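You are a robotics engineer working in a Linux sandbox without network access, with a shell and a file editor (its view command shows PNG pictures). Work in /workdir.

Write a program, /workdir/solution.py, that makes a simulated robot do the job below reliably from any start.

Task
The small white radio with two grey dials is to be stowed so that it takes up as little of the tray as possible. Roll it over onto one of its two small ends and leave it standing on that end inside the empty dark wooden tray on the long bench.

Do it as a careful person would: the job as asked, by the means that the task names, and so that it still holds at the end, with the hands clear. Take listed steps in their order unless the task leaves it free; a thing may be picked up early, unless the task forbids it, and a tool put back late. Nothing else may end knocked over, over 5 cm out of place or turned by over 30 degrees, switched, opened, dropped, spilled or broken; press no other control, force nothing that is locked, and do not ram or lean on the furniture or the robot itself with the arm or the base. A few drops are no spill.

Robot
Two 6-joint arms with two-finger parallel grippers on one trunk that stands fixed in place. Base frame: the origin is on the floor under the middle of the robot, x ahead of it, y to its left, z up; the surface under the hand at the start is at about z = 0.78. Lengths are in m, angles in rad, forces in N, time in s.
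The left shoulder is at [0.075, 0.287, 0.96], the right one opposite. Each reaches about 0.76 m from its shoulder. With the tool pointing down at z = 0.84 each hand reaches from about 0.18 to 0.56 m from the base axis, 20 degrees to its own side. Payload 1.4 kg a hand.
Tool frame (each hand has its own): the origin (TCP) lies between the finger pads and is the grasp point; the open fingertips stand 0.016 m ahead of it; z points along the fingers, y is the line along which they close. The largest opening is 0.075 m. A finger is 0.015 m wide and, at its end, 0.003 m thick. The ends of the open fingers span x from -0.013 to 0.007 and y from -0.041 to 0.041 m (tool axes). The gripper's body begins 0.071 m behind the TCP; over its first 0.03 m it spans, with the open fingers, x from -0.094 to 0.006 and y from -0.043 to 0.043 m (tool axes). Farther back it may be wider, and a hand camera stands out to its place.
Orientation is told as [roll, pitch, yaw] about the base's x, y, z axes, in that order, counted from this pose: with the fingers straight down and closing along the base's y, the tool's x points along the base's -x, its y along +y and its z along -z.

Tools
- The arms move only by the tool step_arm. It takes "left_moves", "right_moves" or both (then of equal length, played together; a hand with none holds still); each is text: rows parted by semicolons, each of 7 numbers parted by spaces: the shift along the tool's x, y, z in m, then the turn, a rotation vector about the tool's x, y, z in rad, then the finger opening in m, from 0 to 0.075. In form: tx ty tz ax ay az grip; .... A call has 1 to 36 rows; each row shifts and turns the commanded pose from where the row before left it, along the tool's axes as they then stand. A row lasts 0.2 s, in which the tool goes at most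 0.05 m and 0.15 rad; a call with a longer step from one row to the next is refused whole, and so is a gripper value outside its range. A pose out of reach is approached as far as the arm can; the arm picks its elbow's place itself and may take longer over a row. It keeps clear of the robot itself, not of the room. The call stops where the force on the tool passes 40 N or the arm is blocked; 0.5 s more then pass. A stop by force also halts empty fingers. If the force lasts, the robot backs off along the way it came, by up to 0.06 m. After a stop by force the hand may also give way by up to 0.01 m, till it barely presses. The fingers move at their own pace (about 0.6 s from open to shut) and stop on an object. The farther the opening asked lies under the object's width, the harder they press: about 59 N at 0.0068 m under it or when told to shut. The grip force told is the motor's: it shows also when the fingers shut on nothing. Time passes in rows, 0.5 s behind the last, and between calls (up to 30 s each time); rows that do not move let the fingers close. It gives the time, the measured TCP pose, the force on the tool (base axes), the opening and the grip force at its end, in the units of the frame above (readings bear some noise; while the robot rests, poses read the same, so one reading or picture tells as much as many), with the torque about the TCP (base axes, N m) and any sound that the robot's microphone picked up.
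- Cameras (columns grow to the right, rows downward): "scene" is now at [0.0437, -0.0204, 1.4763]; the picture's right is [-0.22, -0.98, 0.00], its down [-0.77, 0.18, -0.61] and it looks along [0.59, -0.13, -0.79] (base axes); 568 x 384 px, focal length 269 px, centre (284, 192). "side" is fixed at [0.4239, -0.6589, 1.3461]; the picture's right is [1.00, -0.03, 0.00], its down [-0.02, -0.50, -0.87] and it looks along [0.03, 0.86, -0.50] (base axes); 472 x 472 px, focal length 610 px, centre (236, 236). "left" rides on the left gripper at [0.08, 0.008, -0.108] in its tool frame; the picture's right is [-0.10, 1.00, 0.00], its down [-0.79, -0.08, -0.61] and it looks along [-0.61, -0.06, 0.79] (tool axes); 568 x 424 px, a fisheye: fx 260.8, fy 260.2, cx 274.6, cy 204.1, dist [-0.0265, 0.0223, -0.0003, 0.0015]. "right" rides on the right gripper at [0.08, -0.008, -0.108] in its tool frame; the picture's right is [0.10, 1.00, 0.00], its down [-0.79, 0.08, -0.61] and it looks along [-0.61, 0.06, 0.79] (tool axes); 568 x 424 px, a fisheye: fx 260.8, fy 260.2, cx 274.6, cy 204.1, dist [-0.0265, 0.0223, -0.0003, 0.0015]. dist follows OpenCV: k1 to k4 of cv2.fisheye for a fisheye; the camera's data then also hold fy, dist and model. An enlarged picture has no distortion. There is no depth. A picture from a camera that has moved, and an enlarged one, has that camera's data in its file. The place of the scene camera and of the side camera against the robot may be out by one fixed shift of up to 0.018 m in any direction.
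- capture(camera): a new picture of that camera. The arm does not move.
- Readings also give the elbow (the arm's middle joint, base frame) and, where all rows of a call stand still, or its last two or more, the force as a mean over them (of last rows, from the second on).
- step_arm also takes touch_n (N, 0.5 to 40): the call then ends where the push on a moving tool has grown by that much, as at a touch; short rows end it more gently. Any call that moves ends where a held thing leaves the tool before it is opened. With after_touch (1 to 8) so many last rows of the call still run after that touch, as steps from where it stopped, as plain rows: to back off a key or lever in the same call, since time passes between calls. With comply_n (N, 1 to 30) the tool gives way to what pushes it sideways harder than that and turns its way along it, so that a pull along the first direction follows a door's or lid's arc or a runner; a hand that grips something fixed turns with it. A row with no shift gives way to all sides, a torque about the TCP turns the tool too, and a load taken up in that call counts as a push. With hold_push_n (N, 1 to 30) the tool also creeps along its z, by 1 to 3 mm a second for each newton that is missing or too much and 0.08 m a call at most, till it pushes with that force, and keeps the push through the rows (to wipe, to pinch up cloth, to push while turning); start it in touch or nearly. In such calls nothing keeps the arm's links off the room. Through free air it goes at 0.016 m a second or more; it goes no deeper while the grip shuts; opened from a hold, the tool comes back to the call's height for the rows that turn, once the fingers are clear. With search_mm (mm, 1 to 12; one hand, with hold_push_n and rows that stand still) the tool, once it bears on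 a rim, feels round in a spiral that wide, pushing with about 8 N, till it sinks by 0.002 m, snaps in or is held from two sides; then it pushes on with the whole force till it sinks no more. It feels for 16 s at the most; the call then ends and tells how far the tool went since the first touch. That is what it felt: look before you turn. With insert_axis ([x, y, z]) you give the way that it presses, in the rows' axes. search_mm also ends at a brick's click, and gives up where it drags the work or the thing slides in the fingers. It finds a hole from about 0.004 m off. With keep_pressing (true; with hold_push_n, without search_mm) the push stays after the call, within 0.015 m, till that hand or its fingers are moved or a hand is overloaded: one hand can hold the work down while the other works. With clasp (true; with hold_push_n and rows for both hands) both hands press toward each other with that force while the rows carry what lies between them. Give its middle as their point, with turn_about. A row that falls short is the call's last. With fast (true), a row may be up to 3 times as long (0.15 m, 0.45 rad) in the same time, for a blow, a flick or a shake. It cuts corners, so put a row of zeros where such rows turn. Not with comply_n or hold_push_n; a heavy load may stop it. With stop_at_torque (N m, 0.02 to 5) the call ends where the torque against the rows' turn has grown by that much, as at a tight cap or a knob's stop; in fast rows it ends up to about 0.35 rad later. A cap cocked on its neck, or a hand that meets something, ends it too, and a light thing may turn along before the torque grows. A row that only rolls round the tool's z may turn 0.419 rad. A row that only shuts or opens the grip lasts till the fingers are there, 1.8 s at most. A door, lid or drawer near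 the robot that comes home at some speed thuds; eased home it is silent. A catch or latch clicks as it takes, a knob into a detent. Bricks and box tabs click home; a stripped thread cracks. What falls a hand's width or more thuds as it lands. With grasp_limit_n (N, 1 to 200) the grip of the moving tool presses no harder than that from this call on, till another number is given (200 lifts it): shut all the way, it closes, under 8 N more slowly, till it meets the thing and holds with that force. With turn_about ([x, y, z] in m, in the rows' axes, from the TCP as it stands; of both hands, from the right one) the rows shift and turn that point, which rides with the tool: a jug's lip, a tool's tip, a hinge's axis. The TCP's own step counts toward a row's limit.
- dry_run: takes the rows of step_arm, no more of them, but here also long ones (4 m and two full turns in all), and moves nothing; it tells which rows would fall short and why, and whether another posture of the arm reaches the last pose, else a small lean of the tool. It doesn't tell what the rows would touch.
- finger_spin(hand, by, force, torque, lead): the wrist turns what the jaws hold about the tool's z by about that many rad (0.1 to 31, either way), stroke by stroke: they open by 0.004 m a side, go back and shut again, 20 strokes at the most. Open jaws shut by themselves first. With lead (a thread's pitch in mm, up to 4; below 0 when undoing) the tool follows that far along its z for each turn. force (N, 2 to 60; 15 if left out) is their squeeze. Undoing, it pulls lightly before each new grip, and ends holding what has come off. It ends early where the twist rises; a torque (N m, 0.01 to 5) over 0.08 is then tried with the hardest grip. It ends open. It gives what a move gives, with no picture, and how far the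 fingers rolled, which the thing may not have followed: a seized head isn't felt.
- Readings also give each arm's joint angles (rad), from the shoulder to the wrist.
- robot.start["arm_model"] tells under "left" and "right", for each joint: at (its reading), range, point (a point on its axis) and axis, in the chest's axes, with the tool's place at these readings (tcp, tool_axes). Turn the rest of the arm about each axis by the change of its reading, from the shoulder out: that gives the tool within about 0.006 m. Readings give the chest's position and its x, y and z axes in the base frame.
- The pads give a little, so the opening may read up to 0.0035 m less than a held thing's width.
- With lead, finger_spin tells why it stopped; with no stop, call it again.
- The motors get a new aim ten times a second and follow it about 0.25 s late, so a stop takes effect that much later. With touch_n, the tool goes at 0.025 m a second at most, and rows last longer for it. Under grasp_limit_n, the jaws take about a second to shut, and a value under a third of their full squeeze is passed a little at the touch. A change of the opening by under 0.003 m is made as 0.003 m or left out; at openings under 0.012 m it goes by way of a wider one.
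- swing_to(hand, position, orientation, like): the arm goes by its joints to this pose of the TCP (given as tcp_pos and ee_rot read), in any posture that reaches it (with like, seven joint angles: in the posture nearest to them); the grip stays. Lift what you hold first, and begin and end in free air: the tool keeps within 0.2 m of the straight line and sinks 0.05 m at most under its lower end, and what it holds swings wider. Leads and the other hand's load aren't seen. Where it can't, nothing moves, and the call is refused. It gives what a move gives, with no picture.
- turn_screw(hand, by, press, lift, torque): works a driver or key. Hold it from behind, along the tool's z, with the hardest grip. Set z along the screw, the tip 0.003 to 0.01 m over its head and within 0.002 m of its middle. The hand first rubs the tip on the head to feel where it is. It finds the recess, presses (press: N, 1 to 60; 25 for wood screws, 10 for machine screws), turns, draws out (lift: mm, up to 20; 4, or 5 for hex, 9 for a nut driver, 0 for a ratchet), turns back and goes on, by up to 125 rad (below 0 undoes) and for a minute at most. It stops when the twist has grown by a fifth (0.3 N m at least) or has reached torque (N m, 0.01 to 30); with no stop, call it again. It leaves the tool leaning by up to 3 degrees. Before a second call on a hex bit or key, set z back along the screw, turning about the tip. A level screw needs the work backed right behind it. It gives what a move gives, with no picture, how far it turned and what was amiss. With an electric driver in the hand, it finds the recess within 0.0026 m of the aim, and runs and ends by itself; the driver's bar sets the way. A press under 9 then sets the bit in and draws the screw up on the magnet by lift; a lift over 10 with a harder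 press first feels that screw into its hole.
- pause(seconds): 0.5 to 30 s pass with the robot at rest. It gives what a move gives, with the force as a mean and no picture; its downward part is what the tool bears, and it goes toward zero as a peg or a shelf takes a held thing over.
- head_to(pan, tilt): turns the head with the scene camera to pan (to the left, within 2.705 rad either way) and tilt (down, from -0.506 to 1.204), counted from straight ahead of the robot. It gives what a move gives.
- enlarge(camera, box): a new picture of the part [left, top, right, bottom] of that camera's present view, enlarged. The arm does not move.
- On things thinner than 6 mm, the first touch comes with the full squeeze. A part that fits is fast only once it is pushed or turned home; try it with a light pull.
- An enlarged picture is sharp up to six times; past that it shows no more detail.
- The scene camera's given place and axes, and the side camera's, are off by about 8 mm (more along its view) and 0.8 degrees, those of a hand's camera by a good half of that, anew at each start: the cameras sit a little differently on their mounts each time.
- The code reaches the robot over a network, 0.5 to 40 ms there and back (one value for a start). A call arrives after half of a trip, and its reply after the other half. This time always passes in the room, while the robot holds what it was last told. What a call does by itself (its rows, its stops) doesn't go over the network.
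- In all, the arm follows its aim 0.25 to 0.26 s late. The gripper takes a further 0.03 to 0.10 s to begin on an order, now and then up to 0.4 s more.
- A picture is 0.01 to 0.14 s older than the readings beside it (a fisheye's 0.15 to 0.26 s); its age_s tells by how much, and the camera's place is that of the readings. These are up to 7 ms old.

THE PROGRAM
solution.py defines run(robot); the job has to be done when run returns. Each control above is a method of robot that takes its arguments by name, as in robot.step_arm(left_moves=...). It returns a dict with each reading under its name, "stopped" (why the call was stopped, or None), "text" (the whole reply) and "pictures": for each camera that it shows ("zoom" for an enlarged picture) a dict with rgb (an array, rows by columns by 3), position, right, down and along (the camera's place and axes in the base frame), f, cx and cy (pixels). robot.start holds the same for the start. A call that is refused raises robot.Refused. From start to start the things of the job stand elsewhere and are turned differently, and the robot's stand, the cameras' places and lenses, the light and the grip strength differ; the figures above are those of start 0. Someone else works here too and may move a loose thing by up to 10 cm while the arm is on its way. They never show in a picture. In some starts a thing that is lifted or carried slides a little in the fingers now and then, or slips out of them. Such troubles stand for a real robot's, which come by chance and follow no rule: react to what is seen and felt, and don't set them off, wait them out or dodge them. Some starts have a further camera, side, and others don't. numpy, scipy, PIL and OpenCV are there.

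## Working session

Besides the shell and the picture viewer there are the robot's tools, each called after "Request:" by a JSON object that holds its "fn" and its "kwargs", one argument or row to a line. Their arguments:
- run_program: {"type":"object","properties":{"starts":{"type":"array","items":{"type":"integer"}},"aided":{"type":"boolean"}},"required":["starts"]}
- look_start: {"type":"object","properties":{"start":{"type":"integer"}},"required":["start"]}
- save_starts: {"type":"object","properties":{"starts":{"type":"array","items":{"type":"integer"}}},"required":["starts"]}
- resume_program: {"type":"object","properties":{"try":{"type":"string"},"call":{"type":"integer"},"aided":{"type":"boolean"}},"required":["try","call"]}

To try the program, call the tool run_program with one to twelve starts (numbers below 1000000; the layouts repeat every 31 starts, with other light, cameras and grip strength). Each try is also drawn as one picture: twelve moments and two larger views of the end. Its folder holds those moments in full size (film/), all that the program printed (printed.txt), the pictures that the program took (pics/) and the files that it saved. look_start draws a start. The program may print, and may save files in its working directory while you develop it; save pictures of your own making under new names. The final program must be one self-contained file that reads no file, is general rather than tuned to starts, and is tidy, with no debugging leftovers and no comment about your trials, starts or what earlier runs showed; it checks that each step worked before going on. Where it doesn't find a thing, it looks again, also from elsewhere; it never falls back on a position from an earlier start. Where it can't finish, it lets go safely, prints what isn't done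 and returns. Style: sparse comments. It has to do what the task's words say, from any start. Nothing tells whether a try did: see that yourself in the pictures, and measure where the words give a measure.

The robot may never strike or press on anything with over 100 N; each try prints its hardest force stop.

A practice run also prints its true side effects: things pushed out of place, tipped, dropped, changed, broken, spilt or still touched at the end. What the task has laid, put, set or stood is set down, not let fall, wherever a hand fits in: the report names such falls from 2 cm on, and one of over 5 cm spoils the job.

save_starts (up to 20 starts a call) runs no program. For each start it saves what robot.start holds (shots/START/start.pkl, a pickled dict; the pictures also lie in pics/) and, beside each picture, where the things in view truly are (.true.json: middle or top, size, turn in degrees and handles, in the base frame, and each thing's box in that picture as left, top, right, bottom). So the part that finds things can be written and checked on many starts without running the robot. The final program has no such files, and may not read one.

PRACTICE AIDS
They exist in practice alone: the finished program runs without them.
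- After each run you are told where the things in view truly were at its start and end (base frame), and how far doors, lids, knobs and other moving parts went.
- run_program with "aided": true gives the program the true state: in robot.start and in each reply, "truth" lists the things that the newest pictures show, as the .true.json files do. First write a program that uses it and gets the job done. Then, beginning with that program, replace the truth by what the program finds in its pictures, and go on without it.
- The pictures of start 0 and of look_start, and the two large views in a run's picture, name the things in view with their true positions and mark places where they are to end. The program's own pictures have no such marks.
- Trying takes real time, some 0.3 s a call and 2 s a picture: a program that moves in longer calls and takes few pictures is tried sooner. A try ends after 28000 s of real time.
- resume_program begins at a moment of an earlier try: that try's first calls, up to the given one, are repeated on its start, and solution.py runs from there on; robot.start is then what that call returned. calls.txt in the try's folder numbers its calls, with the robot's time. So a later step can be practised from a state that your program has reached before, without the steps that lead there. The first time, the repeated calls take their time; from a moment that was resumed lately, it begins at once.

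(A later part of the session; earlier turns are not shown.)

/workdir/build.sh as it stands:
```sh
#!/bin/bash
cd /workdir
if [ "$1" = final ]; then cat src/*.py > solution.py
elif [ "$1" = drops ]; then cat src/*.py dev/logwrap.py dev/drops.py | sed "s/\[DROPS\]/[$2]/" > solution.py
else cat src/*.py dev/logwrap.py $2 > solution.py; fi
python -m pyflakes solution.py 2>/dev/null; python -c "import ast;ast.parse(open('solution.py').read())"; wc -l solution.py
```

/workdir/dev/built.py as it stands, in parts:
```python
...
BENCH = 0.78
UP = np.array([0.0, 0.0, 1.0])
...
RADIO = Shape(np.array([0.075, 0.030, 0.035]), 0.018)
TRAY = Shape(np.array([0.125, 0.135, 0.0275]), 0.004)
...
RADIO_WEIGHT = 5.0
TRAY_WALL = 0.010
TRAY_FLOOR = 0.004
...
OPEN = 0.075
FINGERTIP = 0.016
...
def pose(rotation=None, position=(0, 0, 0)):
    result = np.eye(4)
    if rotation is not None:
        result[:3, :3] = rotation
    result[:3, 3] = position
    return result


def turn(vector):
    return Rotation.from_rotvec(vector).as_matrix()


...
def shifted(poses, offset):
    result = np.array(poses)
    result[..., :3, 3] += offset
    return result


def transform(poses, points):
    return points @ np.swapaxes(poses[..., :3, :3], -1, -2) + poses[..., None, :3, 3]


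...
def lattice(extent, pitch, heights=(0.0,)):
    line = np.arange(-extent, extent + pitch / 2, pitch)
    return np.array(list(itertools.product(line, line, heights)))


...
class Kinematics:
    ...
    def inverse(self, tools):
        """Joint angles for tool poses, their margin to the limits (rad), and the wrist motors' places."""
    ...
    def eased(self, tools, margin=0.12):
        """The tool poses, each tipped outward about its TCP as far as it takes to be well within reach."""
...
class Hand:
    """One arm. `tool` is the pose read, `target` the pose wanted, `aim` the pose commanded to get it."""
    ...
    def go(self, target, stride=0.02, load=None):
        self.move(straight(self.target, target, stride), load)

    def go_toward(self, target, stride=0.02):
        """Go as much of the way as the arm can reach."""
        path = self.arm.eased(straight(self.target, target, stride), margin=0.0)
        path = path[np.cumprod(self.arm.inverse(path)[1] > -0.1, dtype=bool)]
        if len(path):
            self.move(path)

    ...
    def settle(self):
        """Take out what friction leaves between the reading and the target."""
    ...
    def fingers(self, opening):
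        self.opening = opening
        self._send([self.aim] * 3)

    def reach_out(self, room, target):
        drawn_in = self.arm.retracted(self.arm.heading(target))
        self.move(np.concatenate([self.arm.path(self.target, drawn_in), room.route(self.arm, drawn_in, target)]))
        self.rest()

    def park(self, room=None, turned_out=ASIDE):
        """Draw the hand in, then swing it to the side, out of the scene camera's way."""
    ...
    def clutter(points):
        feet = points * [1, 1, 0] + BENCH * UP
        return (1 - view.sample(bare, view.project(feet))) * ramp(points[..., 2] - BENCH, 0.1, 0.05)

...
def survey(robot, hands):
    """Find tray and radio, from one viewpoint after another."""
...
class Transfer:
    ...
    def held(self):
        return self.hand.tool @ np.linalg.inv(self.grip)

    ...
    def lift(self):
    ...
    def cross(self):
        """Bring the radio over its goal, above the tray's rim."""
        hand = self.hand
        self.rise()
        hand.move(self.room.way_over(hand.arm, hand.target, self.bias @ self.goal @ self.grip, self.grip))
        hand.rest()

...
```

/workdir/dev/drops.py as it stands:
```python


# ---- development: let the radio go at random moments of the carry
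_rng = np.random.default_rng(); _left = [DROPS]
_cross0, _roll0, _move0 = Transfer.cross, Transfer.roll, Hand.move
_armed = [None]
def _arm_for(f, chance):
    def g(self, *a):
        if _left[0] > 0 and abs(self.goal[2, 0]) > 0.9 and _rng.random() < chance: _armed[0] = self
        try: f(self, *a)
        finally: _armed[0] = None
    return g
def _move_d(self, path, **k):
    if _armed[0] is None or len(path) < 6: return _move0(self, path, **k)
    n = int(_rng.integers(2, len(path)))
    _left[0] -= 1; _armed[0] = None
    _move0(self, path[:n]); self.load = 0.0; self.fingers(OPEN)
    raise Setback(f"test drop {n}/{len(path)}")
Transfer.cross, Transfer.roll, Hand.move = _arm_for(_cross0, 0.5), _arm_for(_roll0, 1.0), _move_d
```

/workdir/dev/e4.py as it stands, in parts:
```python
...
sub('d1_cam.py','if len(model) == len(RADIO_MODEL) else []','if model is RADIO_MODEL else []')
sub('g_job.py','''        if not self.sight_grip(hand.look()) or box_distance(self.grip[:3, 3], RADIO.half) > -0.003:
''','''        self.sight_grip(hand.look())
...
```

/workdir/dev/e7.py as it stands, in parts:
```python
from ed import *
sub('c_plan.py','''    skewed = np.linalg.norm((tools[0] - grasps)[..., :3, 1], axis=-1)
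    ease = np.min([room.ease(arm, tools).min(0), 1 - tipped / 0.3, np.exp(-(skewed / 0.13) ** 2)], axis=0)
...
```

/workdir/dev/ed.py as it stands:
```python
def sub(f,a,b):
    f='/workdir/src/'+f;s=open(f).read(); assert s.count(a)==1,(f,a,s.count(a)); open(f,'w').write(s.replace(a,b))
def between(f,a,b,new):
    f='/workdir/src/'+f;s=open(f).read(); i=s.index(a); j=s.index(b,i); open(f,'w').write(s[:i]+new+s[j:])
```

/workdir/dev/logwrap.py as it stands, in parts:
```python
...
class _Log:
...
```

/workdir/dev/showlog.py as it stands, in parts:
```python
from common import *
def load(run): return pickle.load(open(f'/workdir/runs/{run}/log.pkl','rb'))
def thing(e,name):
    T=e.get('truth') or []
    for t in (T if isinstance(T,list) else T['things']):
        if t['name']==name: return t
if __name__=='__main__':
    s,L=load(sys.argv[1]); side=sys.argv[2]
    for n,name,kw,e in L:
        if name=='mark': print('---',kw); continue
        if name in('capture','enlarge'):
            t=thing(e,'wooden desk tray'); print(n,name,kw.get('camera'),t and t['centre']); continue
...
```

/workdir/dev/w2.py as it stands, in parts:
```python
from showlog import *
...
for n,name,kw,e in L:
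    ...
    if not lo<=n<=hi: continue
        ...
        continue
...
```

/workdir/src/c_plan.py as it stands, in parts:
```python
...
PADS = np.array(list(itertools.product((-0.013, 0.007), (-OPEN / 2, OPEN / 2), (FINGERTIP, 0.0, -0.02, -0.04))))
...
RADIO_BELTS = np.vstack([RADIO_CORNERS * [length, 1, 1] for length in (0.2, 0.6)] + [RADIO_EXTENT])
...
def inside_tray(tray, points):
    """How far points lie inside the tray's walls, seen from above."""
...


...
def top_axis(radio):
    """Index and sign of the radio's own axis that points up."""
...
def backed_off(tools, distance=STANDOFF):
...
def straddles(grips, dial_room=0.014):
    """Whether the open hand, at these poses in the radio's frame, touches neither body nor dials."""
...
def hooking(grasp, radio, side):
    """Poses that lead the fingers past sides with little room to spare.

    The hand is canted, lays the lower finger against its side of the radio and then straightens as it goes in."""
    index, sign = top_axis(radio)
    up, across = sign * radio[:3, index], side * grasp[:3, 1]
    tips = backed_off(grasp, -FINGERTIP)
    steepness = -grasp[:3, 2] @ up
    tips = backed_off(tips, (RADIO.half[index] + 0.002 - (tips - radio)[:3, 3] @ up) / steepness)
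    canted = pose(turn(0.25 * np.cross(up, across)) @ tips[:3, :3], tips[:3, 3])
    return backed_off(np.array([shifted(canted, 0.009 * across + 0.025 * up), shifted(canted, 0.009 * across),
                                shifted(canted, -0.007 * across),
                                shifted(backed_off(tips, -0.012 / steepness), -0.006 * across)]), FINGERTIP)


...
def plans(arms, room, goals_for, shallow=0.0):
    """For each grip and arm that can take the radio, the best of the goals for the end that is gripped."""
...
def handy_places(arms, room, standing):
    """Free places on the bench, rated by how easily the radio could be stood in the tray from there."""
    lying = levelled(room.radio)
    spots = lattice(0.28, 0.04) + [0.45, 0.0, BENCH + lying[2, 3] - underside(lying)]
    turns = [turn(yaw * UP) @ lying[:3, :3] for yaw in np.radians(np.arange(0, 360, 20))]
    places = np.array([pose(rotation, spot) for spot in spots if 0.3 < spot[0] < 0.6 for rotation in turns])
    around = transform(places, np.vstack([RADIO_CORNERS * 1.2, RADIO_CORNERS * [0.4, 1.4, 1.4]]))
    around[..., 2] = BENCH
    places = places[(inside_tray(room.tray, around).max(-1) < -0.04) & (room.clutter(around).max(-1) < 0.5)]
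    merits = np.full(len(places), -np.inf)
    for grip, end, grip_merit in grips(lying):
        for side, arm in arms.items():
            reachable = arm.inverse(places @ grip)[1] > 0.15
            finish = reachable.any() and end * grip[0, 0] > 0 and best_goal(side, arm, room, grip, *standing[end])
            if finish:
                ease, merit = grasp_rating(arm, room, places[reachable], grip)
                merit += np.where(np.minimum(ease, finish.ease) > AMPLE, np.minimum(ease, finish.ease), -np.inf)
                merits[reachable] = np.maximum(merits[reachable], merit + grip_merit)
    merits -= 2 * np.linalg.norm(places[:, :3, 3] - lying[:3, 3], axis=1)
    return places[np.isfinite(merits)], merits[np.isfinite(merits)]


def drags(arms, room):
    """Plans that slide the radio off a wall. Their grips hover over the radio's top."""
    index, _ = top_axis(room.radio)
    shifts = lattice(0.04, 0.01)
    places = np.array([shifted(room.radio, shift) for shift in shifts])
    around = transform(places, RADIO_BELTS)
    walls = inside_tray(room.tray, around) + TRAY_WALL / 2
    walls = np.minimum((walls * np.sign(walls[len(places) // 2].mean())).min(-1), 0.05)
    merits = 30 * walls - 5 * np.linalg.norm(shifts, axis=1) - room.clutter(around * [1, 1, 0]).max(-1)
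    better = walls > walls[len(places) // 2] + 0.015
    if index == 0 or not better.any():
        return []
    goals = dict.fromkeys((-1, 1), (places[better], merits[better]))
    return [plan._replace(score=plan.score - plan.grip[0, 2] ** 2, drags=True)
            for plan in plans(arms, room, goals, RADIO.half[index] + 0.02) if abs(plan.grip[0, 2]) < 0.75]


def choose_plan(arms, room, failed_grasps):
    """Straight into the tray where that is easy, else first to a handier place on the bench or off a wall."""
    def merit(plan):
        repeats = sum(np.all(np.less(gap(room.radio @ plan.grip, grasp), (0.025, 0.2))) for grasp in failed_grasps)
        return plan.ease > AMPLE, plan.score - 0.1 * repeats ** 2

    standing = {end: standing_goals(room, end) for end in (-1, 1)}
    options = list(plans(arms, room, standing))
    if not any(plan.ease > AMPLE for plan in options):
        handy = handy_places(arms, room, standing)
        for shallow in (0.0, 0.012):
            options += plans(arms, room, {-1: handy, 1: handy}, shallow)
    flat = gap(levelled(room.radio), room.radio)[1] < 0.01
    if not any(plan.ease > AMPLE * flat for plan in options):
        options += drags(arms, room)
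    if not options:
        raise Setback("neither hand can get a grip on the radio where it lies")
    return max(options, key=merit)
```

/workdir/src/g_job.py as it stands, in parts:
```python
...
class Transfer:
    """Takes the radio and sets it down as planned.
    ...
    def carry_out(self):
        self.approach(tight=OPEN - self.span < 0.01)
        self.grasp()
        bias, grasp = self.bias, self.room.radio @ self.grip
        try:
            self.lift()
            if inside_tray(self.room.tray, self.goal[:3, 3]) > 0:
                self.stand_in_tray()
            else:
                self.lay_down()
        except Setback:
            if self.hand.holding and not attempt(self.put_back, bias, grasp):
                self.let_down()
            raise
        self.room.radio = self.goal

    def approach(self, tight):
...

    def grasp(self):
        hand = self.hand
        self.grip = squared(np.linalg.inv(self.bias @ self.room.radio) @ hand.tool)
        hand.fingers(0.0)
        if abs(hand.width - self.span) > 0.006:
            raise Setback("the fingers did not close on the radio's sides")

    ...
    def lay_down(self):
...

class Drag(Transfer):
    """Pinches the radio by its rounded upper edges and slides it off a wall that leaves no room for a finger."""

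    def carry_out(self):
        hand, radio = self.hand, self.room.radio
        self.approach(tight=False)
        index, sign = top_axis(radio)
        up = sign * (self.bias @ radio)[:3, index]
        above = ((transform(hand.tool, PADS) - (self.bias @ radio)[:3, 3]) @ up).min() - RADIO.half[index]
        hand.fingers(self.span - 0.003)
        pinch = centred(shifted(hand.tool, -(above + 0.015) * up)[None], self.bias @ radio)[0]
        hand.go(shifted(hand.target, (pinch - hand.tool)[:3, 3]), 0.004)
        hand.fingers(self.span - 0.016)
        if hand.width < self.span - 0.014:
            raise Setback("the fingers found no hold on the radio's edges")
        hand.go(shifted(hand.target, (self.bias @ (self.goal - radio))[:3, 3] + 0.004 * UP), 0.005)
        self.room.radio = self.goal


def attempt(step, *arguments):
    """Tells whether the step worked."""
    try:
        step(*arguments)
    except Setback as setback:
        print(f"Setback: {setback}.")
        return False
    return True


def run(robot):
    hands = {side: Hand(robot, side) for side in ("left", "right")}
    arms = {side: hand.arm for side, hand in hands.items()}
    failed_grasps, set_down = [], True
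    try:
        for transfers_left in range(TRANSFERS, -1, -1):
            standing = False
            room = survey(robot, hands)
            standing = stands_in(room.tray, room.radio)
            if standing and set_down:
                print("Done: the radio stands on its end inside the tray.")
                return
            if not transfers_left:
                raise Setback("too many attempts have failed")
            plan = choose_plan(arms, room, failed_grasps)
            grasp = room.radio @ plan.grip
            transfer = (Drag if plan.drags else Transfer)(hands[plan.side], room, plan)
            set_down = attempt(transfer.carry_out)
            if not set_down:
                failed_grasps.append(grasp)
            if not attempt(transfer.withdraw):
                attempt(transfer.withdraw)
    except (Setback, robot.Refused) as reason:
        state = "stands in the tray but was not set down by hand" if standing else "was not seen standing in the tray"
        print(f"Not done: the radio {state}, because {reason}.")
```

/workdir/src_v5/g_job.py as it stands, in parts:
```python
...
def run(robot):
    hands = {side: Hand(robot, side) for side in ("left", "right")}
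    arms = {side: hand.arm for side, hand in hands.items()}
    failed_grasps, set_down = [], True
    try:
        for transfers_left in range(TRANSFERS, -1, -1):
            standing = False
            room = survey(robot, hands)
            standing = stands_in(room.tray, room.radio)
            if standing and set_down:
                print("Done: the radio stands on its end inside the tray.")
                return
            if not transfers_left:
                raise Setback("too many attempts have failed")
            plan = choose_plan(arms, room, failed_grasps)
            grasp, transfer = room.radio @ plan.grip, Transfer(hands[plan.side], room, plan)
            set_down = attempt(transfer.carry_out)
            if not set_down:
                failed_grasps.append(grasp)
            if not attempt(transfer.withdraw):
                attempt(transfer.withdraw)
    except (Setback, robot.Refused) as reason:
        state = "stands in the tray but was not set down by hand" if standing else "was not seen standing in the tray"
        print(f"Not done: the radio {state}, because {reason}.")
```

```bash
cd /workdir/dev && python w2.py 040_start96 100 175 | cut -c1-170; ls ../runs/040_start96/pics | tr '\n' ' ' | cut -c1-1500
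```

```text
100 step_arm 190.3 [0.4726, -0.021, 0.9524] [0.014, -0.543, -0.042] 0.0746 0.0 [3.8, 3.5, 0.1] 
101 capture right ([0.522, -0.032, 0.815], 176.0, 0)
102 step_arm 191.7 [0.4867, -0.0198, 0.9303] [0.023, -0.546, -0.049] 0.0746 0.0 [-2.4, -2.5, 0.1] 
103 capture right ([0.522, -0.032, 0.815], 176.0, 0)
104 step_arm 194.2 [0.5161, -0.0254, 0.8783] [0.014, -0.538, -0.051] 0.0746 0.1 [-6.2, -4.0, -1.5] 
105 capture right ([0.522, -0.032, 0.815], 176.0, 0)
--- /approach grip [0.    0.    0.059] lean -30.0 bias [-0.0003 -0.002  -0.0003] goal [ 0.5293 -0.0479  0.815 ]
106 step_arm 196.0 [0.5173, -0.0249, 0.8797] [0.014, -0.543, -0.045] 0.0566 0.0 [-4.9, -3.0, -0.7] 
107 step_arm 197.9 [0.5173, -0.0237, 0.8717] [0.017, -0.544, -0.046] 0.0564 0.1 [2.5, 1.8, 7.1] 
108 step_arm 199.3 [0.518, -0.0234, 0.872] [0.019, -0.548, -0.047] 0.0445 0.2 [1.2, 1.4, 5.8] 
109 step_arm 201.0 [0.5179, -0.023, 0.8729] [0.019, -0.55, -0.045] 0.075 0.0 [0.5, 0.7, -0.6] 
110 step_arm 203.8 [0.4738, -0.0239, 0.9309] [0.008, -0.533, -0.042] 0.075 0.0 [2.2, 1.4, -0.7] 
111 step_arm 204.9 [0.4648, -0.0242, 0.9726] [0.007, -0.529, -0.039] 0.075 0.0 [-5.1, -5.0, -4.9] 
112 step_arm 210.3 [0.2643, -0.4251, 1.0095] [-0.002, -0.004, -0.548] 0.075 0.0 [-0.1, 0.6, -0.9] 
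113 head_to 211.3 [0.2643, -0.4251, 1.0095] [-0.002, -0.004, -0.548] 0.075 0.2 [-0.6, 0.5, 0.9] 
114 capture scene ([0.522, -0.031, 0.815], 176.0, 0)
115 enlarge scene ([0.522, -0.031, 0.815], 176.0, 0)
--- survey [ 0.5303 -0.0176  0.815 ] 177.0 [0. 0. 1.] [0.4554 0.1639 0.8075]
--- approach grip [0.    0.    0.059] lean -30.0 bias [0. 0. 0.] goal [ 0.5303 -0.0476  0.815 ]
116 step_arm 226.0 [0.4877, -0.0149, 0.9875] [0.003, -0.529, -0.054] 0.075 0.0 [-10.3, -8.9, -4.6] 
117 pause 228.0 [0.4878, -0.015, 0.9877] [0.005, -0.529, -0.054] 0.075 0.0 [-5.8, -3.7, -3.1] 
118 capture right ([0.522, -0.031, 0.815], 176.0, 0)
119 step_arm 229.4 [0.4729, -0.0187, 0.9515] [0.005, -0.532, -0.037] 0.075 0.1 [8.2, 5.0, 1.4] 
120 step_arm 230.1 [0.4731, -0.0194, 0.9534] [0.012, -0.544, -0.04] 0.075 0.0 [4.2, 3.3, 0.9] 
121 capture right ([0.522, -0.031, 0.815], 176.0, 0)
122 step_arm 231.5 [0.4867, -0.0196, 0.9293] [0.019, -0.539, -0.047] 0.075 0.0 [-5.1, -3.4, -0.9] 
123 capture right ([0.522, -0.031, 0.815], 176.0, 0)
124 step_arm 234.1 [0.5172, -0.0228, 0.8788] [0.016, -0.538, -0.047] 0.075 0.1 [-5.5, -2.0, 0.8] 
125 capture right ([0.522, -0.031, 0.815], 176.0, 0)
--- /approach grip [0.    0.    0.059] lean -30.0 bias [-0.0012 -0.0028 -0.0006] goal [ 0.5303 -0.0476  0.815 ]
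126 step_arm 235.9 [0.5179, -0.022, 0.8793] [0.019, -0.543, -0.051] 0.057 0.1 [-1.6, -0.4, 0.9] 
127 step_arm 237.8 [0.5163, -0.0235, 0.8717] [0.021, -0.544, -0.047] 0.057 0.1 [3.3, 4.3, 7.3] 
128 step_arm 239.2 [0.5174, -0.0234, 0.8718] [0.021, -0.55, -0.045] 0.044 0.6 [0.6, 3.4, 6.2] 
129 step_arm 240.9 [0.5168, -0.0227, 0.8732] [0.021, -0.55, -0.044] 0.075 0.1 [1.0, 0.4, 0.4] 
130 step_arm 243.7 [0.4728, -0.0262, 0.9243] [0.005, -0.522, -0.044] 0.075 0.1 [-3.3, -3.3, -3.5] 
131 step_arm 244.8 [0.4648, -0.0253, 0.97] [0.007, -0.523, -0.042] 0.075 0.1 [0.1, -0.5, -1.7] 
132 step_arm 250.2 [0.265, -0.4258, 1.009] [0.0, -0.003, -0.548] 0.075 0.1 [2.3, 0.5, 2.0] 
133 head_to 251.2 [0.2649, -0.4258, 1.009] [0.0, -0.002, -0.548] 0.075 0.1 [0.9, 0.6, 1.5] 
134 capture scene ([0.522, -0.031, 0.815], 176.0, 0)
135 enlarge scene ([0.522, -0.031, 0.815], 176.0, 0)
--- survey [ 0.5309 -0.0177  0.815 ] 177.0 [0. 0. 1.] [0.4554 0.164  0.8075]
--- approach grip [0.03  0.    0.059] lean -25.0 bias [0. 0. 0.] goal [ 0.5109 -0.0477  0.815 ]
136 step_arm 266.8 [0.466, -0.0131, 0.9908] [0.0, -0.443, -0.054] 0.075 0.0 [-10.6, -9.2, -5.9] 
137 pause 268.8 [0.4663, -0.0128, 0.99] [0.002, -0.445, -0.054] 0.075 0.1 [-5.8, -4.6, -2.9] 
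138 capture right ([0.522, -0.031, 0.815], 176.0, 0)
139 step_arm 270.2 [0.4494, -0.0173, 0.956] [0.017, -0.454, -0.04] 0.075 0.2 [9.3, 7.7, 2.5] 
140 capture right ([0.522, -0.031, 0.815], 176.0, 0)
141 step_arm 271.6 [0.4639, -0.0167, 0.9351] [0.03, -0.463, -0.051] 0.075 0.2 [1.3, 3.2, 2.2] 
142 capture right ([0.522, -0.031, 0.815], 176.0, 0)
143 step_arm 274.2 [0.4898, -0.0194, 0.8825] [0.024, -0.459, -0.049] 0.075 0.0 [-3.7, -2.6, 0.4] 
144 step_arm 274.9 [0.4909, -0.0202, 0.8796] [0.026, -0.462, -0.05] 0.075 0.2 [1.0, 1.9, 1.4] 
145 capture right ([0.522, -0.031, 0.815], 176.0, 0)
--- /approach grip [0.03  0.    0.059] lean -25.0 bias [-0.0012 -0.0003 -0.0008] goal [ 0.5109 -0.0477  0.815 ]
146 step_arm 276.5 [0.4909, -0.0204, 0.8794] [0.026, -0.461, -0.05] 0.057 0.0 [-1.4, 0.3, 0.7] 
147 step_arm 278.6 [0.4896, -0.021, 0.8715] [0.024, -0.463, -0.049] 0.057 0.0 [5.0, 4.7, 7.4] 
148 step_arm 280.0 [0.49, -0.0219, 0.8714] [0.023, -0.465, -0.047] 0.0442 1.0 [1.1, 2.1, 5.3] 
149 step_arm 281.7 [0.4897, -0.0212, 0.8724] [0.021, -0.464, -0.045] 0.075 0.1 [1.3, 0.6, 1.1] 
150 step_arm 284.5 [0.4507, -0.0232, 0.9303] [0.018, -0.447, -0.047] 0.075 0.0 [-1.4, -0.5, -2.5] 
151 step_arm 285.6 [0.4456, -0.0225, 0.9778] [0.021, -0.45, -0.047] 0.075 0.1 [-2.5, -3.2, -2.6] 
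152 step_arm 290.8 [0.265, -0.4253, 1.0105] [-0.002, -0.007, -0.547] 0.075 0.0 [0.1, 0.4, 0.6] 
153 head_to 291.8 [0.265, -0.4254, 1.0104] [-0.002, -0.007, -0.547] 0.075 0.1 [1.3, 0.5, -0.2] 
154 capture scene ([0.523, -0.031, 0.815], 176.0, 0)
155 enlarge scene ([0.523, -0.031, 0.815], 176.0, 0)
--- survey [ 0.5312 -0.017   0.815 ] 177.0 [-0. -0.  1.] [0.455  0.1637 0.8075]
--- approach grip [0.    0.    0.059] lean -45.0 bias [0. 0. 0.] goal [ 0.5312 -0.047   0.815 ]
156 step_arm 307.1 [0.4684, -0.0132, 0.9722] [0.011, -0.784, -0.063] 0.075 0.1 [-4.4, 5.5, -1.4] 
157 pause 309.1 [0.4685, -0.0133, 0.9724] [0.009, -0.784, -0.063] 0.075 0.0 [-3.4, 3.8, -1.5] 
158 capture left ([0.523, -0.031, 0.815], 176.0, 0)
159 step_arm 310.7 [0.4722, -0.0411, 0.9407] [-0.033, -0.829, -0.043] 0.075 0.1 [0.0, -0.2, 2.0] 
160 capture left ([0.523, -0.031, 0.815], 176.0, 0)
161 step_arm 312.1 [0.491, -0.043, 0.9189] [-0.03, -0.818, -0.052] 0.075 0.1 [-6.8, 5.9, 0.4] 
162 step_arm 312.8 [0.4939, -0.041, 0.9206] [-0.031, -0.822, -0.049] 0.075 0.0 [-4.9, 3.9, -1.3] 
163 capture left ([0.523, -0.031, 0.815], 176.0, 0)
164 step_arm 315.4 [0.5319, -0.0428, 0.8835] [-0.031, -0.822, -0.047] 0.075 0.1 [-5.4, 4.9, -0.4] 
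165 capture left ([0.523, -0.031, 0.815], 176.0, 0)
--- /approach grip [0.    0.    0.059] lean -45.0 bias [ 0.0301 -0.0385 -0.0083] goal [ 0.5312 -0.047   0.815 ]
166 step_arm 317.2 [0.5324, -0.0434, 0.8834] [-0.031, -0.824, -0.045] 0.057 0.0 [-5.3, 4.1, 0.1] 
167 step_arm 319.4 [0.5405, -0.047, 0.877] [-0.073, -0.867, -0.014] 0.057 0.1 [-0.4, -0.2, 4.1] 
168 step_arm 320.7 [0.5406, -0.0455, 0.8768] [-0.07, -0.865, -0.014] 0.044 0.2 [-1.1, -0.2, 3.7] 
169 step_arm 322.1 [0.5398, -0.0485, 0.8775] [-0.076, -0.871, -0.01] 0.075 0.0 [-1.5, -0.1, 2.7] 
170 step_arm 324.8 [0.4717, -0.0359, 0.9134] [-0.024, -0.82, -0.052] 0.075 0.0 [4.6, -3.9, -0.9] 
171 step_arm 325.9 [0.4593, -0.0334, 0.9532] [-0.026, -0.817, -0.054] 0.075 0.1 [1.4, -0.2, -3.1] 
172 step_arm 331.9 [0.2636, 0.424, 1.0102] [0.009, -0.009, 0.544] 0.075 0.1 [-0.5, -0.2, -0.8] 
173 head_to 332.9 [0.2636, 0.424, 1.0102] [0.009, -0.009, 0.544] 0.075 0.1 [-1.8, -1.1, -0.4] 
174 capture scene ([0.526, -0.025, 0.815], 178.0, 0)
175 enlarge scene ([0.526, -0.025, 0.815], 178.0, 0)
--- survey [ 0.534  -0.0112  0.815 ] 179.0 [-0.  0.  1.] [0.4551 0.1638 0.8075]
--- approach grip [0.    0.    0.059] lean -45.0 bias [0. 0. 0.] goal [ 0.534  -0.0412  0.815 ]
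000_left.json 000_left.png 000_right.json 000_right.png 000_scene.json 000_scene.png 000_side.json 000_side.png 005_scene.json 005_scene.png 006_zoom.json 006_zoom.png 010_right.json 010_right.png 012_right.json 012_right.png 015_right.json 015_right.png 017_right.json 017_right.png 030_scene.json 030_scene.png 031_zoom.json 031_zoom.png 035_left.json 035_left.png 038_left.json 038_left.png 041_left.json 041_left.png 043_left.json 043_left.png 050_left.json 050_left.png 058_left.json 058_left.png 073_scene.json 073_scene.png 074_zoom.json 074_zoom.png 078_left.json 078_left.png 081_left.json 081_left.png 083_left.json 083_left.png 086_left.json 086_left.png 092_left.json 092_left.png 099_left.json 099_left.png 114_scene.json 114_scene.png 115_zoom.json 115_zoom.png 119_right.json 119_right.png 122_right.json 122_right.png 124_right.json 124_right.png 126_right.json 126_right.png 137_scene.json 137_scene.png 138_zoom.json 138_zoom.png 142_right.json 142_right.png 145_right.json 145_right.png 147_right.json 147_right.png 149_right.json 149_right.png 159_scene.json 159_scene.png 160_zoom.json 160_zoom.png 164_right.json 164_right.png 166_right.json 166_right.png 168_right.json 168_right.png 171_right.json 171_right.png 181_scene.json 181_scene.png 182_zoom.json 182_zoom.png 186_left.json 186_left.png 188_left.json 188_left.png 191_left.json 191_left.png 193_left.json 193_left.png 203_scene.json 203_scene.png 204_zoom.json 204_zoom.png 207_left.json 207_left.png 210_left.json 210
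```

```bash
cd /workdir && ls runs/040_start96/film; python - <<'EOF'
from PIL import Image
ims=[Image.open(f'runs/040_start96/pics/{n}.png') for n in('126_right','149_right','171_right','193_left')]
W=Image.new('RGB',(568*2,424*2))
for i,m in enumerate(ims): W.paste(m,(i%2*568,i//2*424))
W.save('dev/m6.png')
EOF
```

```text
00_0s.png
01_30s.png
02_50s.png
03_90s.png
04_112s.png
05_151s.png
06_186s.png
07_226s.png
08_282s.png
09_352s.png
10_416s.png
11_458s.png
```

View /workdir/dev/m6.png

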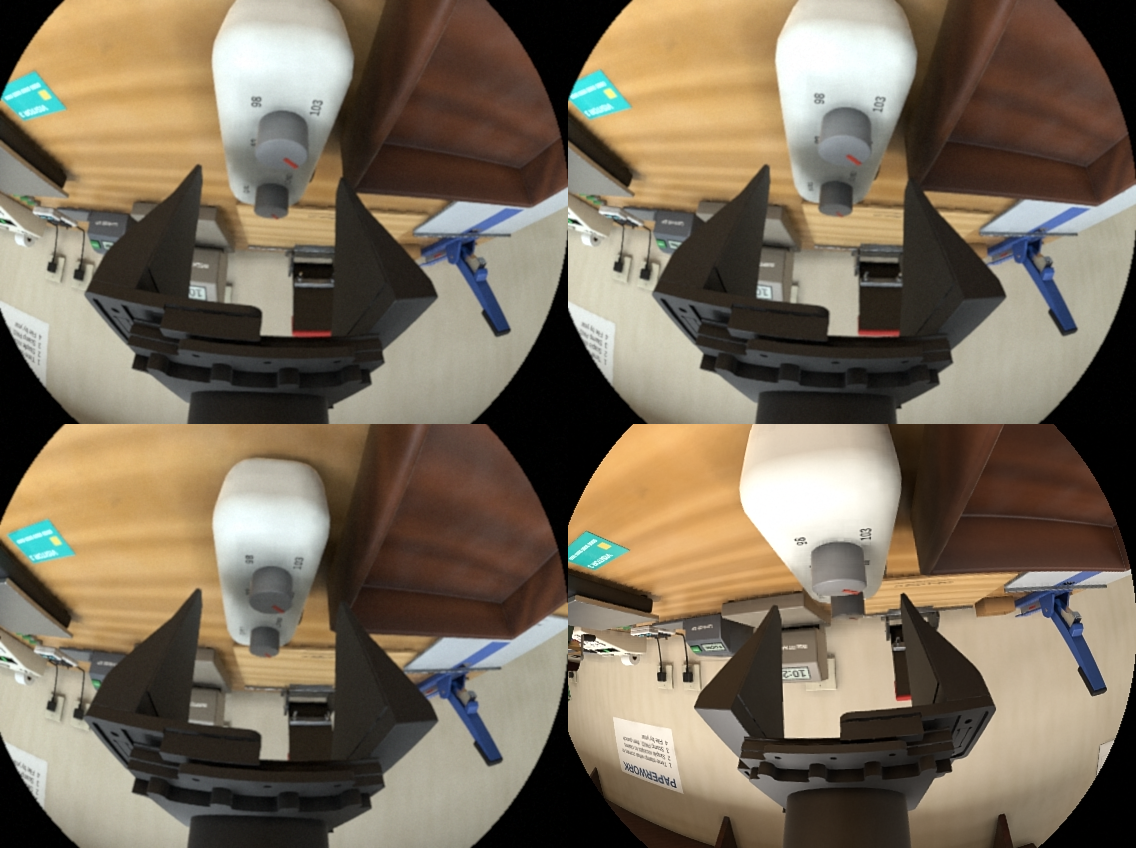

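```bash
cd /workdir/dev && cp ../src_v5/g_job.py ../src/g_job.py && python - <<'EOF'
from ed import *
between('c_plan.py','def drags(arms, room):','def choose_plan(','''def drags(arms, room):
    """Plans that take the radio by the top strip of its sides and slide it off a wall."""
    index, sign = top_axis(room.radio)
    up, shifts = sign * np.eye(3)[index], lattice(0.04, 0.01)
    places = np.array([shifted(room.radio, shift) for shift in shifts])
    around = transform(places, RADIO_BELTS)
    walls = inside_tray(room.tray, around) + TRAY_WALL / 2
    here = len(places) // 2
    walls = np.minimum((walls * np.sign(walls[here].mean())).min(-1), 0.06)
    merits = 30 * walls - 5 * np.linalg.norm(shifts, axis=1) - room.clutter(around * [1, 1, 0]).max(-1)
    better = walls > walls[here] + 0.015
    if index == 0 or not better.any():
        return
    # The fingertips may come to rest on the rim, so the room for the hand is judged a little higher up.
    for plan in plans(arms, room, dict.fromkeys((-1, 1), (places[better], merits[better])), RADIO.half[index] + 0.02):
        lean = abs(plan.grip[0, 2])
        pinch = shifted(plan.grip, (RADIO.half[index] - 0.012 - (transform(plan.grip, PADS) @ up).min()) * up)
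        if lean < 0.75 and straddles(pinch):
            yield plan._replace(grip=pinch, score=plan.score - 2 * lean ** 2, drags=True)


''')
sub('c_plan.py','''    tips = backed_off(grasp, -FINGERTIP)
    steepness = -grasp[:3, 2] @ up
    tips = backed_off(tips, (RADIO.half[index] + 0.002 - (tips - radio)[:3, 3] @ up) / steepness)
''','''    tips = backed_off(grasp, -FINGERTIP)
    steepness = -grasp[:3, 2] @ up
    depth = RADIO.half[index] + 0.002 - (tips - radio)[:3, 3] @ up
    tips = backed_off(tips, depth / steepness)
''')
sub('c_plan.py','''shifted(backed_off(tips, -0.012 / steepness), -0.006 * across)]), FINGERTIP)''','''shifted(backed_off(tips, -min(depth, 0.012) / steepness), -0.006 * across)]), FINGERTIP)''')
sub('c_plan.py','''around).max(-1) < -0.04)''','''around).max(-1) < -0.05)''')
sub('g_job.py','''    def grasp(self):''','''    def grasp(self, opening=0.0):''')
sub('g_job.py','''        hand.fingers(0.0)''','''        hand.fingers(opening)''')
sub('g_job.py','''            else:
                self.lay_down()
''','''            else:
                self.bias = pose(None, (bias @ grasp - grasp)[:3, 3] * [1, 1, 0])
                self.lay_down()
''')
sub('g_job.py','''def attempt(step, *arguments):''','''class Drag(Transfer):
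    """Slides the radio off a wall that leaves no room for a finger. The fingers never shut as far as the dials."""

    def carry_out(self):
        hand = self.hand
        self.approach()
        self.grasp(opening=0.04)
        end = shifted(hand.tool, (self.bias @ (self.goal - self.room.radio))[:3, 3])
        hand.go(shifted(hand.tool, 0.005 * UP), 0.002, load=RADIO_WEIGHT)
        hand.go_toward(shifted(end, 0.005 * UP), 0.005)
        hand.go(shifted(hand.target, -0.005 * UP), 0.001, load=0.0)
        self.room.radio = self.goal


def attempt(step, *arguments):''')
sub('g_job.py','''            grasp, transfer = room.radio @ plan.grip, Transfer(hands[plan.side], room, plan)
''','''            grasp = room.radio @ plan.grip
            transfer = (Drag if plan.drags else Transfer)(hands[plan.side], room, plan)
''')
EOF
cat > stage.py <<'EOF'


# ---- development: first put the radio against a wall of the tray (needs the aid), then do the job
_job = run
CASES = [CASELIST]
def _truth(robot, name):
    for t in robot.capture(camera='scene')['truth']:
        if t['name'] == name: return t
def run(robot):
    hands = {side: Hand(robot, side) for side in ("left", "right")}
    arms = {side: hand.arm for side, hand in hands.items()}
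    global LOG
    LOG = _Log(robot)
    rng = np.random.default_rng()
    kind, inside = CASES[int(rng.integers(len(CASES)))]
    gap_left = rng.choice([0.0, 0.0, 0.005, 0.010, 0.015])
    for _ in range(5):
        room = survey(robot, hands)
        tray = room.tray
        goals, normals = [], []
        for axis, sign, along, flip in itertools.product((0, 1), (-1, 1), (-0.02, 0, 0.02), (0, np.pi)):
            n = sign * tray[:3, axis]
            toward = n if inside else -n
            R = turn((np.arctan2(toward[1], toward[0]) - np.pi / 2) * UP) @ (turn(flip * UP) if kind == 'up' else turn([np.pi / 2, 0, 0]))
            half, high = (0.03, 0.035) if kind == 'up' else (0.035, 0.03)
            place = tray[:3, 3] + n * (TRAY.half[axis] - TRAY_WALL * inside) - toward * (half + 0.04) + along * tray[:3, 1 - axis]
            place[2] = BENCH + high + TRAY_FLOOR * inside
            if 0.3 < place[0] < 0.56 and (inside or place[1] < tray[1, 3]): goals.append(pose(R, place)); normals.append(toward)
        goals = np.array(goals)
        options = list(plans(arms, room, dict.fromkeys((-1, 1), (goals, rng.random(len(goals)) * 0.5))))
        if kind == 'up':
            plan = max(options, key=lambda p: p.score)
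        else:
            plan = None
        break
    print('stage', kind, inside, gap_left)
EOF
echo
```

```text
(no output)
```

```bash
cd /workdir/dev && cat > stage.py <<'EOF'


# ---- development: first put the radio against a wall of the tray (needs the aid), then do the job
CASES = [CASELIST]
def _truth(robot, name='battery radio'):
    for t in robot.capture(camera='scene')['truth']:
        if t['name'] == name: return t
def _stage(robot):
    hands = {side: Hand(robot, side) for side in ("left", "right")}
    arms = {side: hand.arm for side, hand in hands.items()}
    rng = np.random.default_rng()
    kind, inside = CASES[int(rng.integers(len(CASES)))]
    gap_left = rng.choice([-0.012, -0.012, -0.004, 0.004])
    print('stage', kind, inside, gap_left)
    for _ in range(5):
        room = survey(robot, hands)
        tray = room.tray
        goals, normals = [], []
        for axis, sign, along, flip in itertools.product((0, 1), (-1, 1), (-0.015, 0, 0.015), (0, np.pi)):
            n = sign * tray[:3, axis]
            toward = n if inside else -n
            R = turn((np.arctan2(toward[1], toward[0]) - np.pi / 2 + flip) * UP)
            place = tray[:3, 3] + n * (TRAY.half[axis] - TRAY_WALL * inside) - toward * 0.068 + along * tray[:3, 1 - axis]
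            place[2] = BENCH + 0.035 + TRAY_FLOOR * inside
            if 0.3 < place[0] < 0.52 and (inside or n[1] < -0.5): goals.append(pose(R, place)); normals.append(toward)
        goals = np.array(goals)
        options = [p for p in plans(arms, room, dict.fromkeys((-1, 1), (goals, rng.random(len(goals)) * 0.5))) if abs(p.grip[0, 2]) < 0.7]
        plan = max(options, key=lambda p: p.score)
        toward = normals[int(np.argmin(np.abs(goals - plan.goal).sum((1, 2))))]
        t = Transfer(hands[plan.side], room, plan)
        def carry():
            t.approach(); t.grasp(); b = t.bias; g = room.radio @ t.grip; t.lift()
            t.bias = pose(None, (b @ g - g)[:3, 3] * [1, 1, 0]); t.lay_down()
            if kind != 'up':
                hand = t.hand
                edge = (t.held[:3, 3] - 0.03 * toward - 0.035 * UP)
                hand.fingers(OPEN)
                hand.go(shifted(hand.target, 0.022 * UP), 0.005)
                hand.go_toward(shifted(hand.target, -0.062 * toward + 0.004 * UP), 0.004)
                hand.go_toward(shifted(hand.target, 0.04 * UP), 0.01)
            room.radio = t.goal
        ok = attempt(carry)
        attempt(t.withdraw)
        if ok: break
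    room = survey(robot, hands)
    r, tr = _truth(robot), _truth(robot, 'wooden desk tray')
    print('staged 1', r['centre'], r['yaw'], r['tilt'], top_axis(room.radio))
    centre = np.array(r['centre'])
    half, high = (0.03, 0.035) if top_axis(room.radio)[0] == 2 else (0.035, 0.03)
    axis = int(np.argmax(np.abs(toward @ tray[:3, :2])))
    wall = (TRAY.half[axis] - TRAY_WALL) if inside else -TRAY.half[axis]
    gap_now = wall - (centre - np.array(tr['centre'])) @ toward - half
    best = None
    for side, arm in arms.items():
        for flip in (-1, 1):
            y, z = flip * toward, -UP
            a = pose(np.column_stack([np.cross(y, z), y, z]), centre - toward * (half + 0.035) + (high - 0.022 + FINGERTIP) * UP)
            b = shifted(a, toward * (0.035 - 0.008 + gap_now - gap_left))
            m = arm.inverse(np.array([a, b, shifted(a, 0.06 * UP)]))[1].min()
            if best is None or m > best[0]: best = m, side, a, b
    m, side, a, b = best
    hand = hands[side]
    hand.reach_out(room, hand.arm.eased(shifted(a, 0.07 * UP)))
    hand.fingers(0.0)
    hand.go(hand.arm.eased(a), 0.01); hand.go(hand.arm.eased(b), 0.004); hand.settle()
    hand.go(hand.arm.eased(shifted(b, -0.02 * toward)), 0.005); hand.go(hand.arm.eased(shifted(b, -0.02 * toward + 0.08 * UP)), 0.01)
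    hand.fingers(OPEN); hand.park(room)
    r, tr = _truth(robot), _truth(robot, 'wooden desk tray')
    print('staged 2', r['centre'], r['yaw'], r['tilt'], 'tray', tr['centre'], tr['yaw'], 'gap at middle', round(wall - (np.array(r['centre']) - np.array(tr['centre'])) @ toward - half, 4), 'call', robot.n)
    return hands
_Hand = Hand
def _both(robot):
    global Hand
    hands = _stage(robot)
    Hand = lambda robot, side: hands[side]
    _job(robot)
_job, _run = _run, _both
_choose2 = choose_plan
def choose_plan(*a):
    p = _choose2(*a); print('plan', p.side, 'drag' if p.drags else 'tray' if abs(p.goal[2, 0]) > .9 else 'bench', round(p.ease, 2), 'lean', round(np.degrees(np.arcsin(p.grip[0, 2]))), 'axis', top_axis(a[1].radio), np.round(a[1].radio[:3, 3], 3), 'call', LOG.n); return p
EOF
cd .. && cat > dev/mkstage.sh <<'EOF'
#!/bin/bash
cd /workdir; sed "s/CASELIST/$1/" dev/stage.py > /tmp/stage_$$.py; ./build.sh dev /tmp/stage_$$.py; rm /tmp/stage_$$.py
EOF
chmod +x dev/mkstage.sh && dev/mkstage.sh "('up',0),('up',1)"
```

```text
1480 solution.py
```

Request:
{"fn": "run_program", "kwargs": {
  "starts": [1,3,28],
  "aided": true
}}

```text
start 1: the program ran to its end; ended at 164 s after 90 calls; force stops 0; side effects: none; picture: runs/041_start1/film.png
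truly, at the start (base frame, m): battery radio middle [0.539, -0.068, 0.815], turned 54.0 degrees; wooden desk tray middle [0.436, 0.173, 0.807], turned -2.0 degrees; postal scale tare key middle [0.502, -0.495, 0.81], slid to -0.0 (shut 0.0, open 0.002); battery radio volume dial middle [0.522, -0.097, 0.858], turned to 0.0 degrees (shut 0.0, open 240.0); battery radio tuning dial middle [0.561, -0.043, 0.858], turned to 0.0 degrees (shut 0.0, open 270.0); postal scale middle [0.58, -0.44, 0.799], turned -90.0 degrees; visitor badge middle [0.51, -0.28, 0.78], turned -87.0 degrees
truly, at the end (base frame, m): battery radio middle [0.459, 0.195, 0.859], turned 49.0 degrees; wooden desk tray middle [0.436, 0.173, 0.807], turned -2.0 degrees; postal scale tare key middle [0.502, -0.495, 0.81], slid to -0.0 (shut 0.0, open 0.002); battery radio volume dial middle [0.429, 0.163, 0.892], turned to 0.0 degrees (shut 0.0, open 240.0); taxi receipt middle [0.52, 0.38, 0.781], its own corners [[0.48, 0.412, 0.78], [0.475, 0.355, 0.78], [0.56, 0.348, 0.78], [0.565, 0.405, 0.78]], 100% lying open; battery radio tuning dial middle [0.429, 0.163, 0.826], turned to 0.0 degrees (shut 0.0, open 270.0); visitor badge middle [0.51, -0.28, 0.78], turned -87.0 degrees; postal scale middle [0.58, -0.44, 0.799], turned -90.0 degrees; top bench drawer near the plant middle [0.438, 0.33, 0.64], slid to 0.0 (shut 0.0, open 0.39)
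truly, parts that move: postal scale tare key slides from 0 (shut) to 2 (open) mm: -0 at the start, -0 to -0 on the way, -0 at the end; battery radio volume dial turns from 0 (shut) to 240 (open) degrees: 0 at the start, 0 to 0 on the way, 0 at the end; battery radio tuning dial turns from 0 (shut) to 270 (open) degrees: 0 at the start, 0 to 0 on the way, 0 at the end; top bench drawer near the plant slides from 0 (shut) to 390 (open) mm: 0 at the start, 0 to 0 on the way, 0 at the end; label printer print key slides from 0 (shut) to 2 (open) mm: -0 at the start, -0 to -0 on the way, -0 at the end; two-hole punch lever turns from 0 (shut) to 50 (open) degrees: -0 at the start, -0 to -0 on the way, -0 at the end; heavy stapler lever turns from 0 (shut) to 50 (open) degrees: -0 at the start, -0 to -0 on the way, -0 at the end; middle bench drawer near the plant slides from 0 (shut) to 390 (open) mm: 0 at the start, 0 to 0 on the way, 0 at the end
stage up 0 -0.004
staged 1 [0.406, -0.019, 0.815] -2.0 0 (2, np.float64(1.0))
staged 2 [0.33, -0.02, 0.815] 16.0 0 tray [0.436, 0.173, 0.807] -2.0 gap at middle 0.0326 call 53
plan left tray 0.64 lean 25 axis (2, np.float64(1.0)) [ 0.346 -0.027  0.815] call 56
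Done: the radio stands on its end inside the tray.

start 3: the program ran to its end; ended at 202 s after 112 calls; force stops 0; side effects: none; picture: runs/041_start3/film.png
truly, at the start (base frame, m): battery radio middle [0.58, -0.039, 0.815], turned 176.0 degrees; wooden desk tray middle [0.45, 0.15, 0.807], turned 90.0 degrees; battery radio tuning dial middle [0.547, -0.033, 0.858], turned to 0.0 degrees (shut 0.0, open 270.0); visitor badge middle [0.51, -0.28, 0.78], turned -87.0 degrees; battery radio volume dial middle [0.613, -0.039, 0.858], turned to 0.0 degrees (shut 0.0, open 240.0)
truly, at the end (base frame, m): battery radio middle [0.475, 0.201, 0.859], turned -170.0 degrees; wooden desk tray middle [0.45, 0.15, 0.807], turned 90.0 degrees; postal scale tare key middle [0.502, -0.495, 0.81], slid to -0.0 (shut 0.0, open 0.002); battery radio tuning dial middle [0.449, 0.166, 0.892], turned to 0.0 degrees (shut 0.0, open 270.0); taxi receipt middle [0.52, 0.38, 0.781], its own corners [[0.48, 0.412, 0.78], [0.475, 0.355, 0.78], [0.56, 0.348, 0.78], [0.565, 0.405, 0.78]], 100% lying open; battery radio volume dial middle [0.449, 0.166, 0.826], turned to 0.0 degrees (shut 0.0, open 240.0); visitor badge middle [0.51, -0.28, 0.78], turned -87.0 degrees; postal scale middle [0.58, -0.44, 0.799], turned -90.0 degrees; top bench drawer near the plant middle [0.438, 0.33, 0.64], slid to 0.0 (shut 0.0, open 0.39)
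truly, parts that move: battery radio tuning dial turns from 0 (shut) to 270 (open) degrees: 0 at the start, 0 to 0 on the way, 0 at the end; battery radio volume dial turns from 0 (shut) to 240 (open) degrees: 0 at the start, 0 to 0 on the way, 0 at the end; top bench drawer near the plant slides from 0 (shut) to 390 (open) mm: 0 at the start, 0 to 0 on the way, 0 at the end; postal scale tare key slides from 0 (shut) to 2 (open) mm: -0 at the start, -0 to -0 on the way, -0 at the end; two-hole punch lever turns from 0 (shut) to 50 (open) degrees: -0 at the start, -0 to -0 on the way, -0 at the end; label printer print key slides from 0 (shut) to 2 (open) mm: -0 at the start, -0 to -0 on the way, -0 at the end; middle bench drawer near the plant slides from 0 (shut) to 390 (open) mm: 0 at the start, 0 to 0 on the way, 0 at the end; heavy stapler lever turns from 0 (shut) to 50 (open) degrees: -0 at the start, -0 to -0 on the way, -0 at the end
stage up 1 -0.012
staged 1 [0.44, 0.1, 0.819] 180.0 0 (2, np.float64(1.0))
staged 2 [0.441, 0.066, 0.819] -179.0 0 tray [0.45, 0.15, 0.807] 90.0 gap at middle 0.0011 call 54
plan left drag 1.0 lean -20 axis (2, np.float64(1.0)) [0.442 0.067 0.819] call 57
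plan left tray 0.66 lean -30 axis (2, np.float64(1.0)) [0.445 0.104 0.819] call 77
Done: the radio stands on its end inside the tray.

start 28: the program ran to its end; ended at 274 s after 146 calls; force stops 0; side effects: none; picture: runs/041_start28/film.png
truly, at the start (base frame, m): battery radio middle [0.565, -0.212, 0.815], turned -145.0 degrees; wooden desk tray middle [0.395, 0.062, 0.807], turned -13.0 degrees; battery radio tuning dial middle [0.536, -0.228, 0.858], turned to 0.0 degrees (shut 0.0, open 270.0); taxi receipt middle [0.52, 0.33, 0.781], its own corners [[0.48, 0.362, 0.78], [0.475, 0.306, 0.78], [0.56, 0.298, 0.78], [0.565, 0.355, 0.78]], 100% lying open; visitor badge middle [0.51, -0.33, 0.78], turned -87.0 degrees; battery radio volume dial middle [0.59, -0.191, 0.858], turned to 0.0 degrees (shut 0.0, open 240.0); top bench drawer near the plant middle [0.438, 0.28, 0.64], slid to 0.0 (shut 0.0, open 0.39); postal scale tare key middle [0.502, -0.545, 0.81], slid to -0.0 (shut 0.0, open 0.002); postal scale middle [0.58, -0.49, 0.799], turned -90.0 degrees
truly, at the end (base frame, m): battery radio middle [0.386, 0.013, 0.859], turned -111.0 degrees; wooden desk tray middle [0.394, 0.063, 0.807], turned -13.0 degrees; postal scale tare key middle [0.502, -0.545, 0.81], slid to -0.0 (shut 0.0, open 0.002); visitor badge middle [0.51, -0.33, 0.78], turned -87.0 degrees; taxi receipt middle [0.52, 0.33, 0.781], its own corners [[0.48, 0.362, 0.78], [0.475, 0.306, 0.78], [0.56, 0.298, 0.78], [0.565, 0.355, 0.78]], 100% lying open; postal scale middle [0.58, -0.49, 0.799], turned -90.0 degrees; battery radio volume dial middle [0.395, 0.055, 0.892], turned to 0.0 degrees (shut 0.0, open 240.0); battery radio tuning dial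 middle [0.395, 0.055, 0.826], turned to 0.0 degrees (shut 0.0, open 270.0); top bench drawer near the plant middle [0.438, 0.28, 0.64], slid to 0.0 (shut 0.0, open 0.39)
truly, parts that move: battery radio tuning dial turns from 0 (shut) to 270 (open) degrees: 0 at the start, 0 to 0 on the way, 0 at the end; battery radio volume dial turns from 0 (shut) to 240 (open) degrees: 0 at the start, 0 to 0 on the way, 0 at the end; top bench drawer near the plant slides from 0 (shut) to 390 (open) mm: 0 at the start, 0 to 0 on the way, 0 at the end; postal scale tare key slides from 0 (shut) to 2 (open) mm: -0 at the start, -0 to -0 on the way, -0 at the end; label printer print key slides from 0 (shut) to 2 (open) mm: -0 at the start, -0 to -0 on the way, -0 at the end; label printer lid turns from 0 (shut) to 95 (open) degrees: -0 at the start, -0 to -0 on the way, -0 at the end; plant leaf turns from -40 (shut) to 40 (open) degrees: -0.1 at the start, -0.1 to -0.1 on the way, -0.1 at the end; middle bench drawer near the plant slides from 0 (shut) to 390 (open) mm: 0 at the start, 0 to 0 on the way, 0 at the end
stage up 1 -0.004
staged 1 [0.363, 0.09, 0.819] -102.0 0 (2, np.float64(1.0))
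staged 2 [0.317, 0.102, 0.819] -103.0 0 tray [0.395, 0.062, 0.807] -13.0 gap at middle 0.0001 call 51
plan left drag 0.92 lean 30 axis (2, np.float64(1.0)) [0.321 0.102 0.819] call 54
Setback: the fingers did not close on the radio's sides.
plan left drag 0.92 lean 30 axis (2, np.float64(1.0)) [0.321 0.102 0.819] call 71
Setback: the fingers did not close on the radio's sides.
plan right drag 1.0 lean -25 axis (2, np.float64(1.0)) [0.319 0.103 0.819] call 88
plan left tray 0.61 lean 30 axis (2, np.float64(1.0)) [0.353 0.077 0.819] call 109
Done: the radio stands on its end inside the tray.
```

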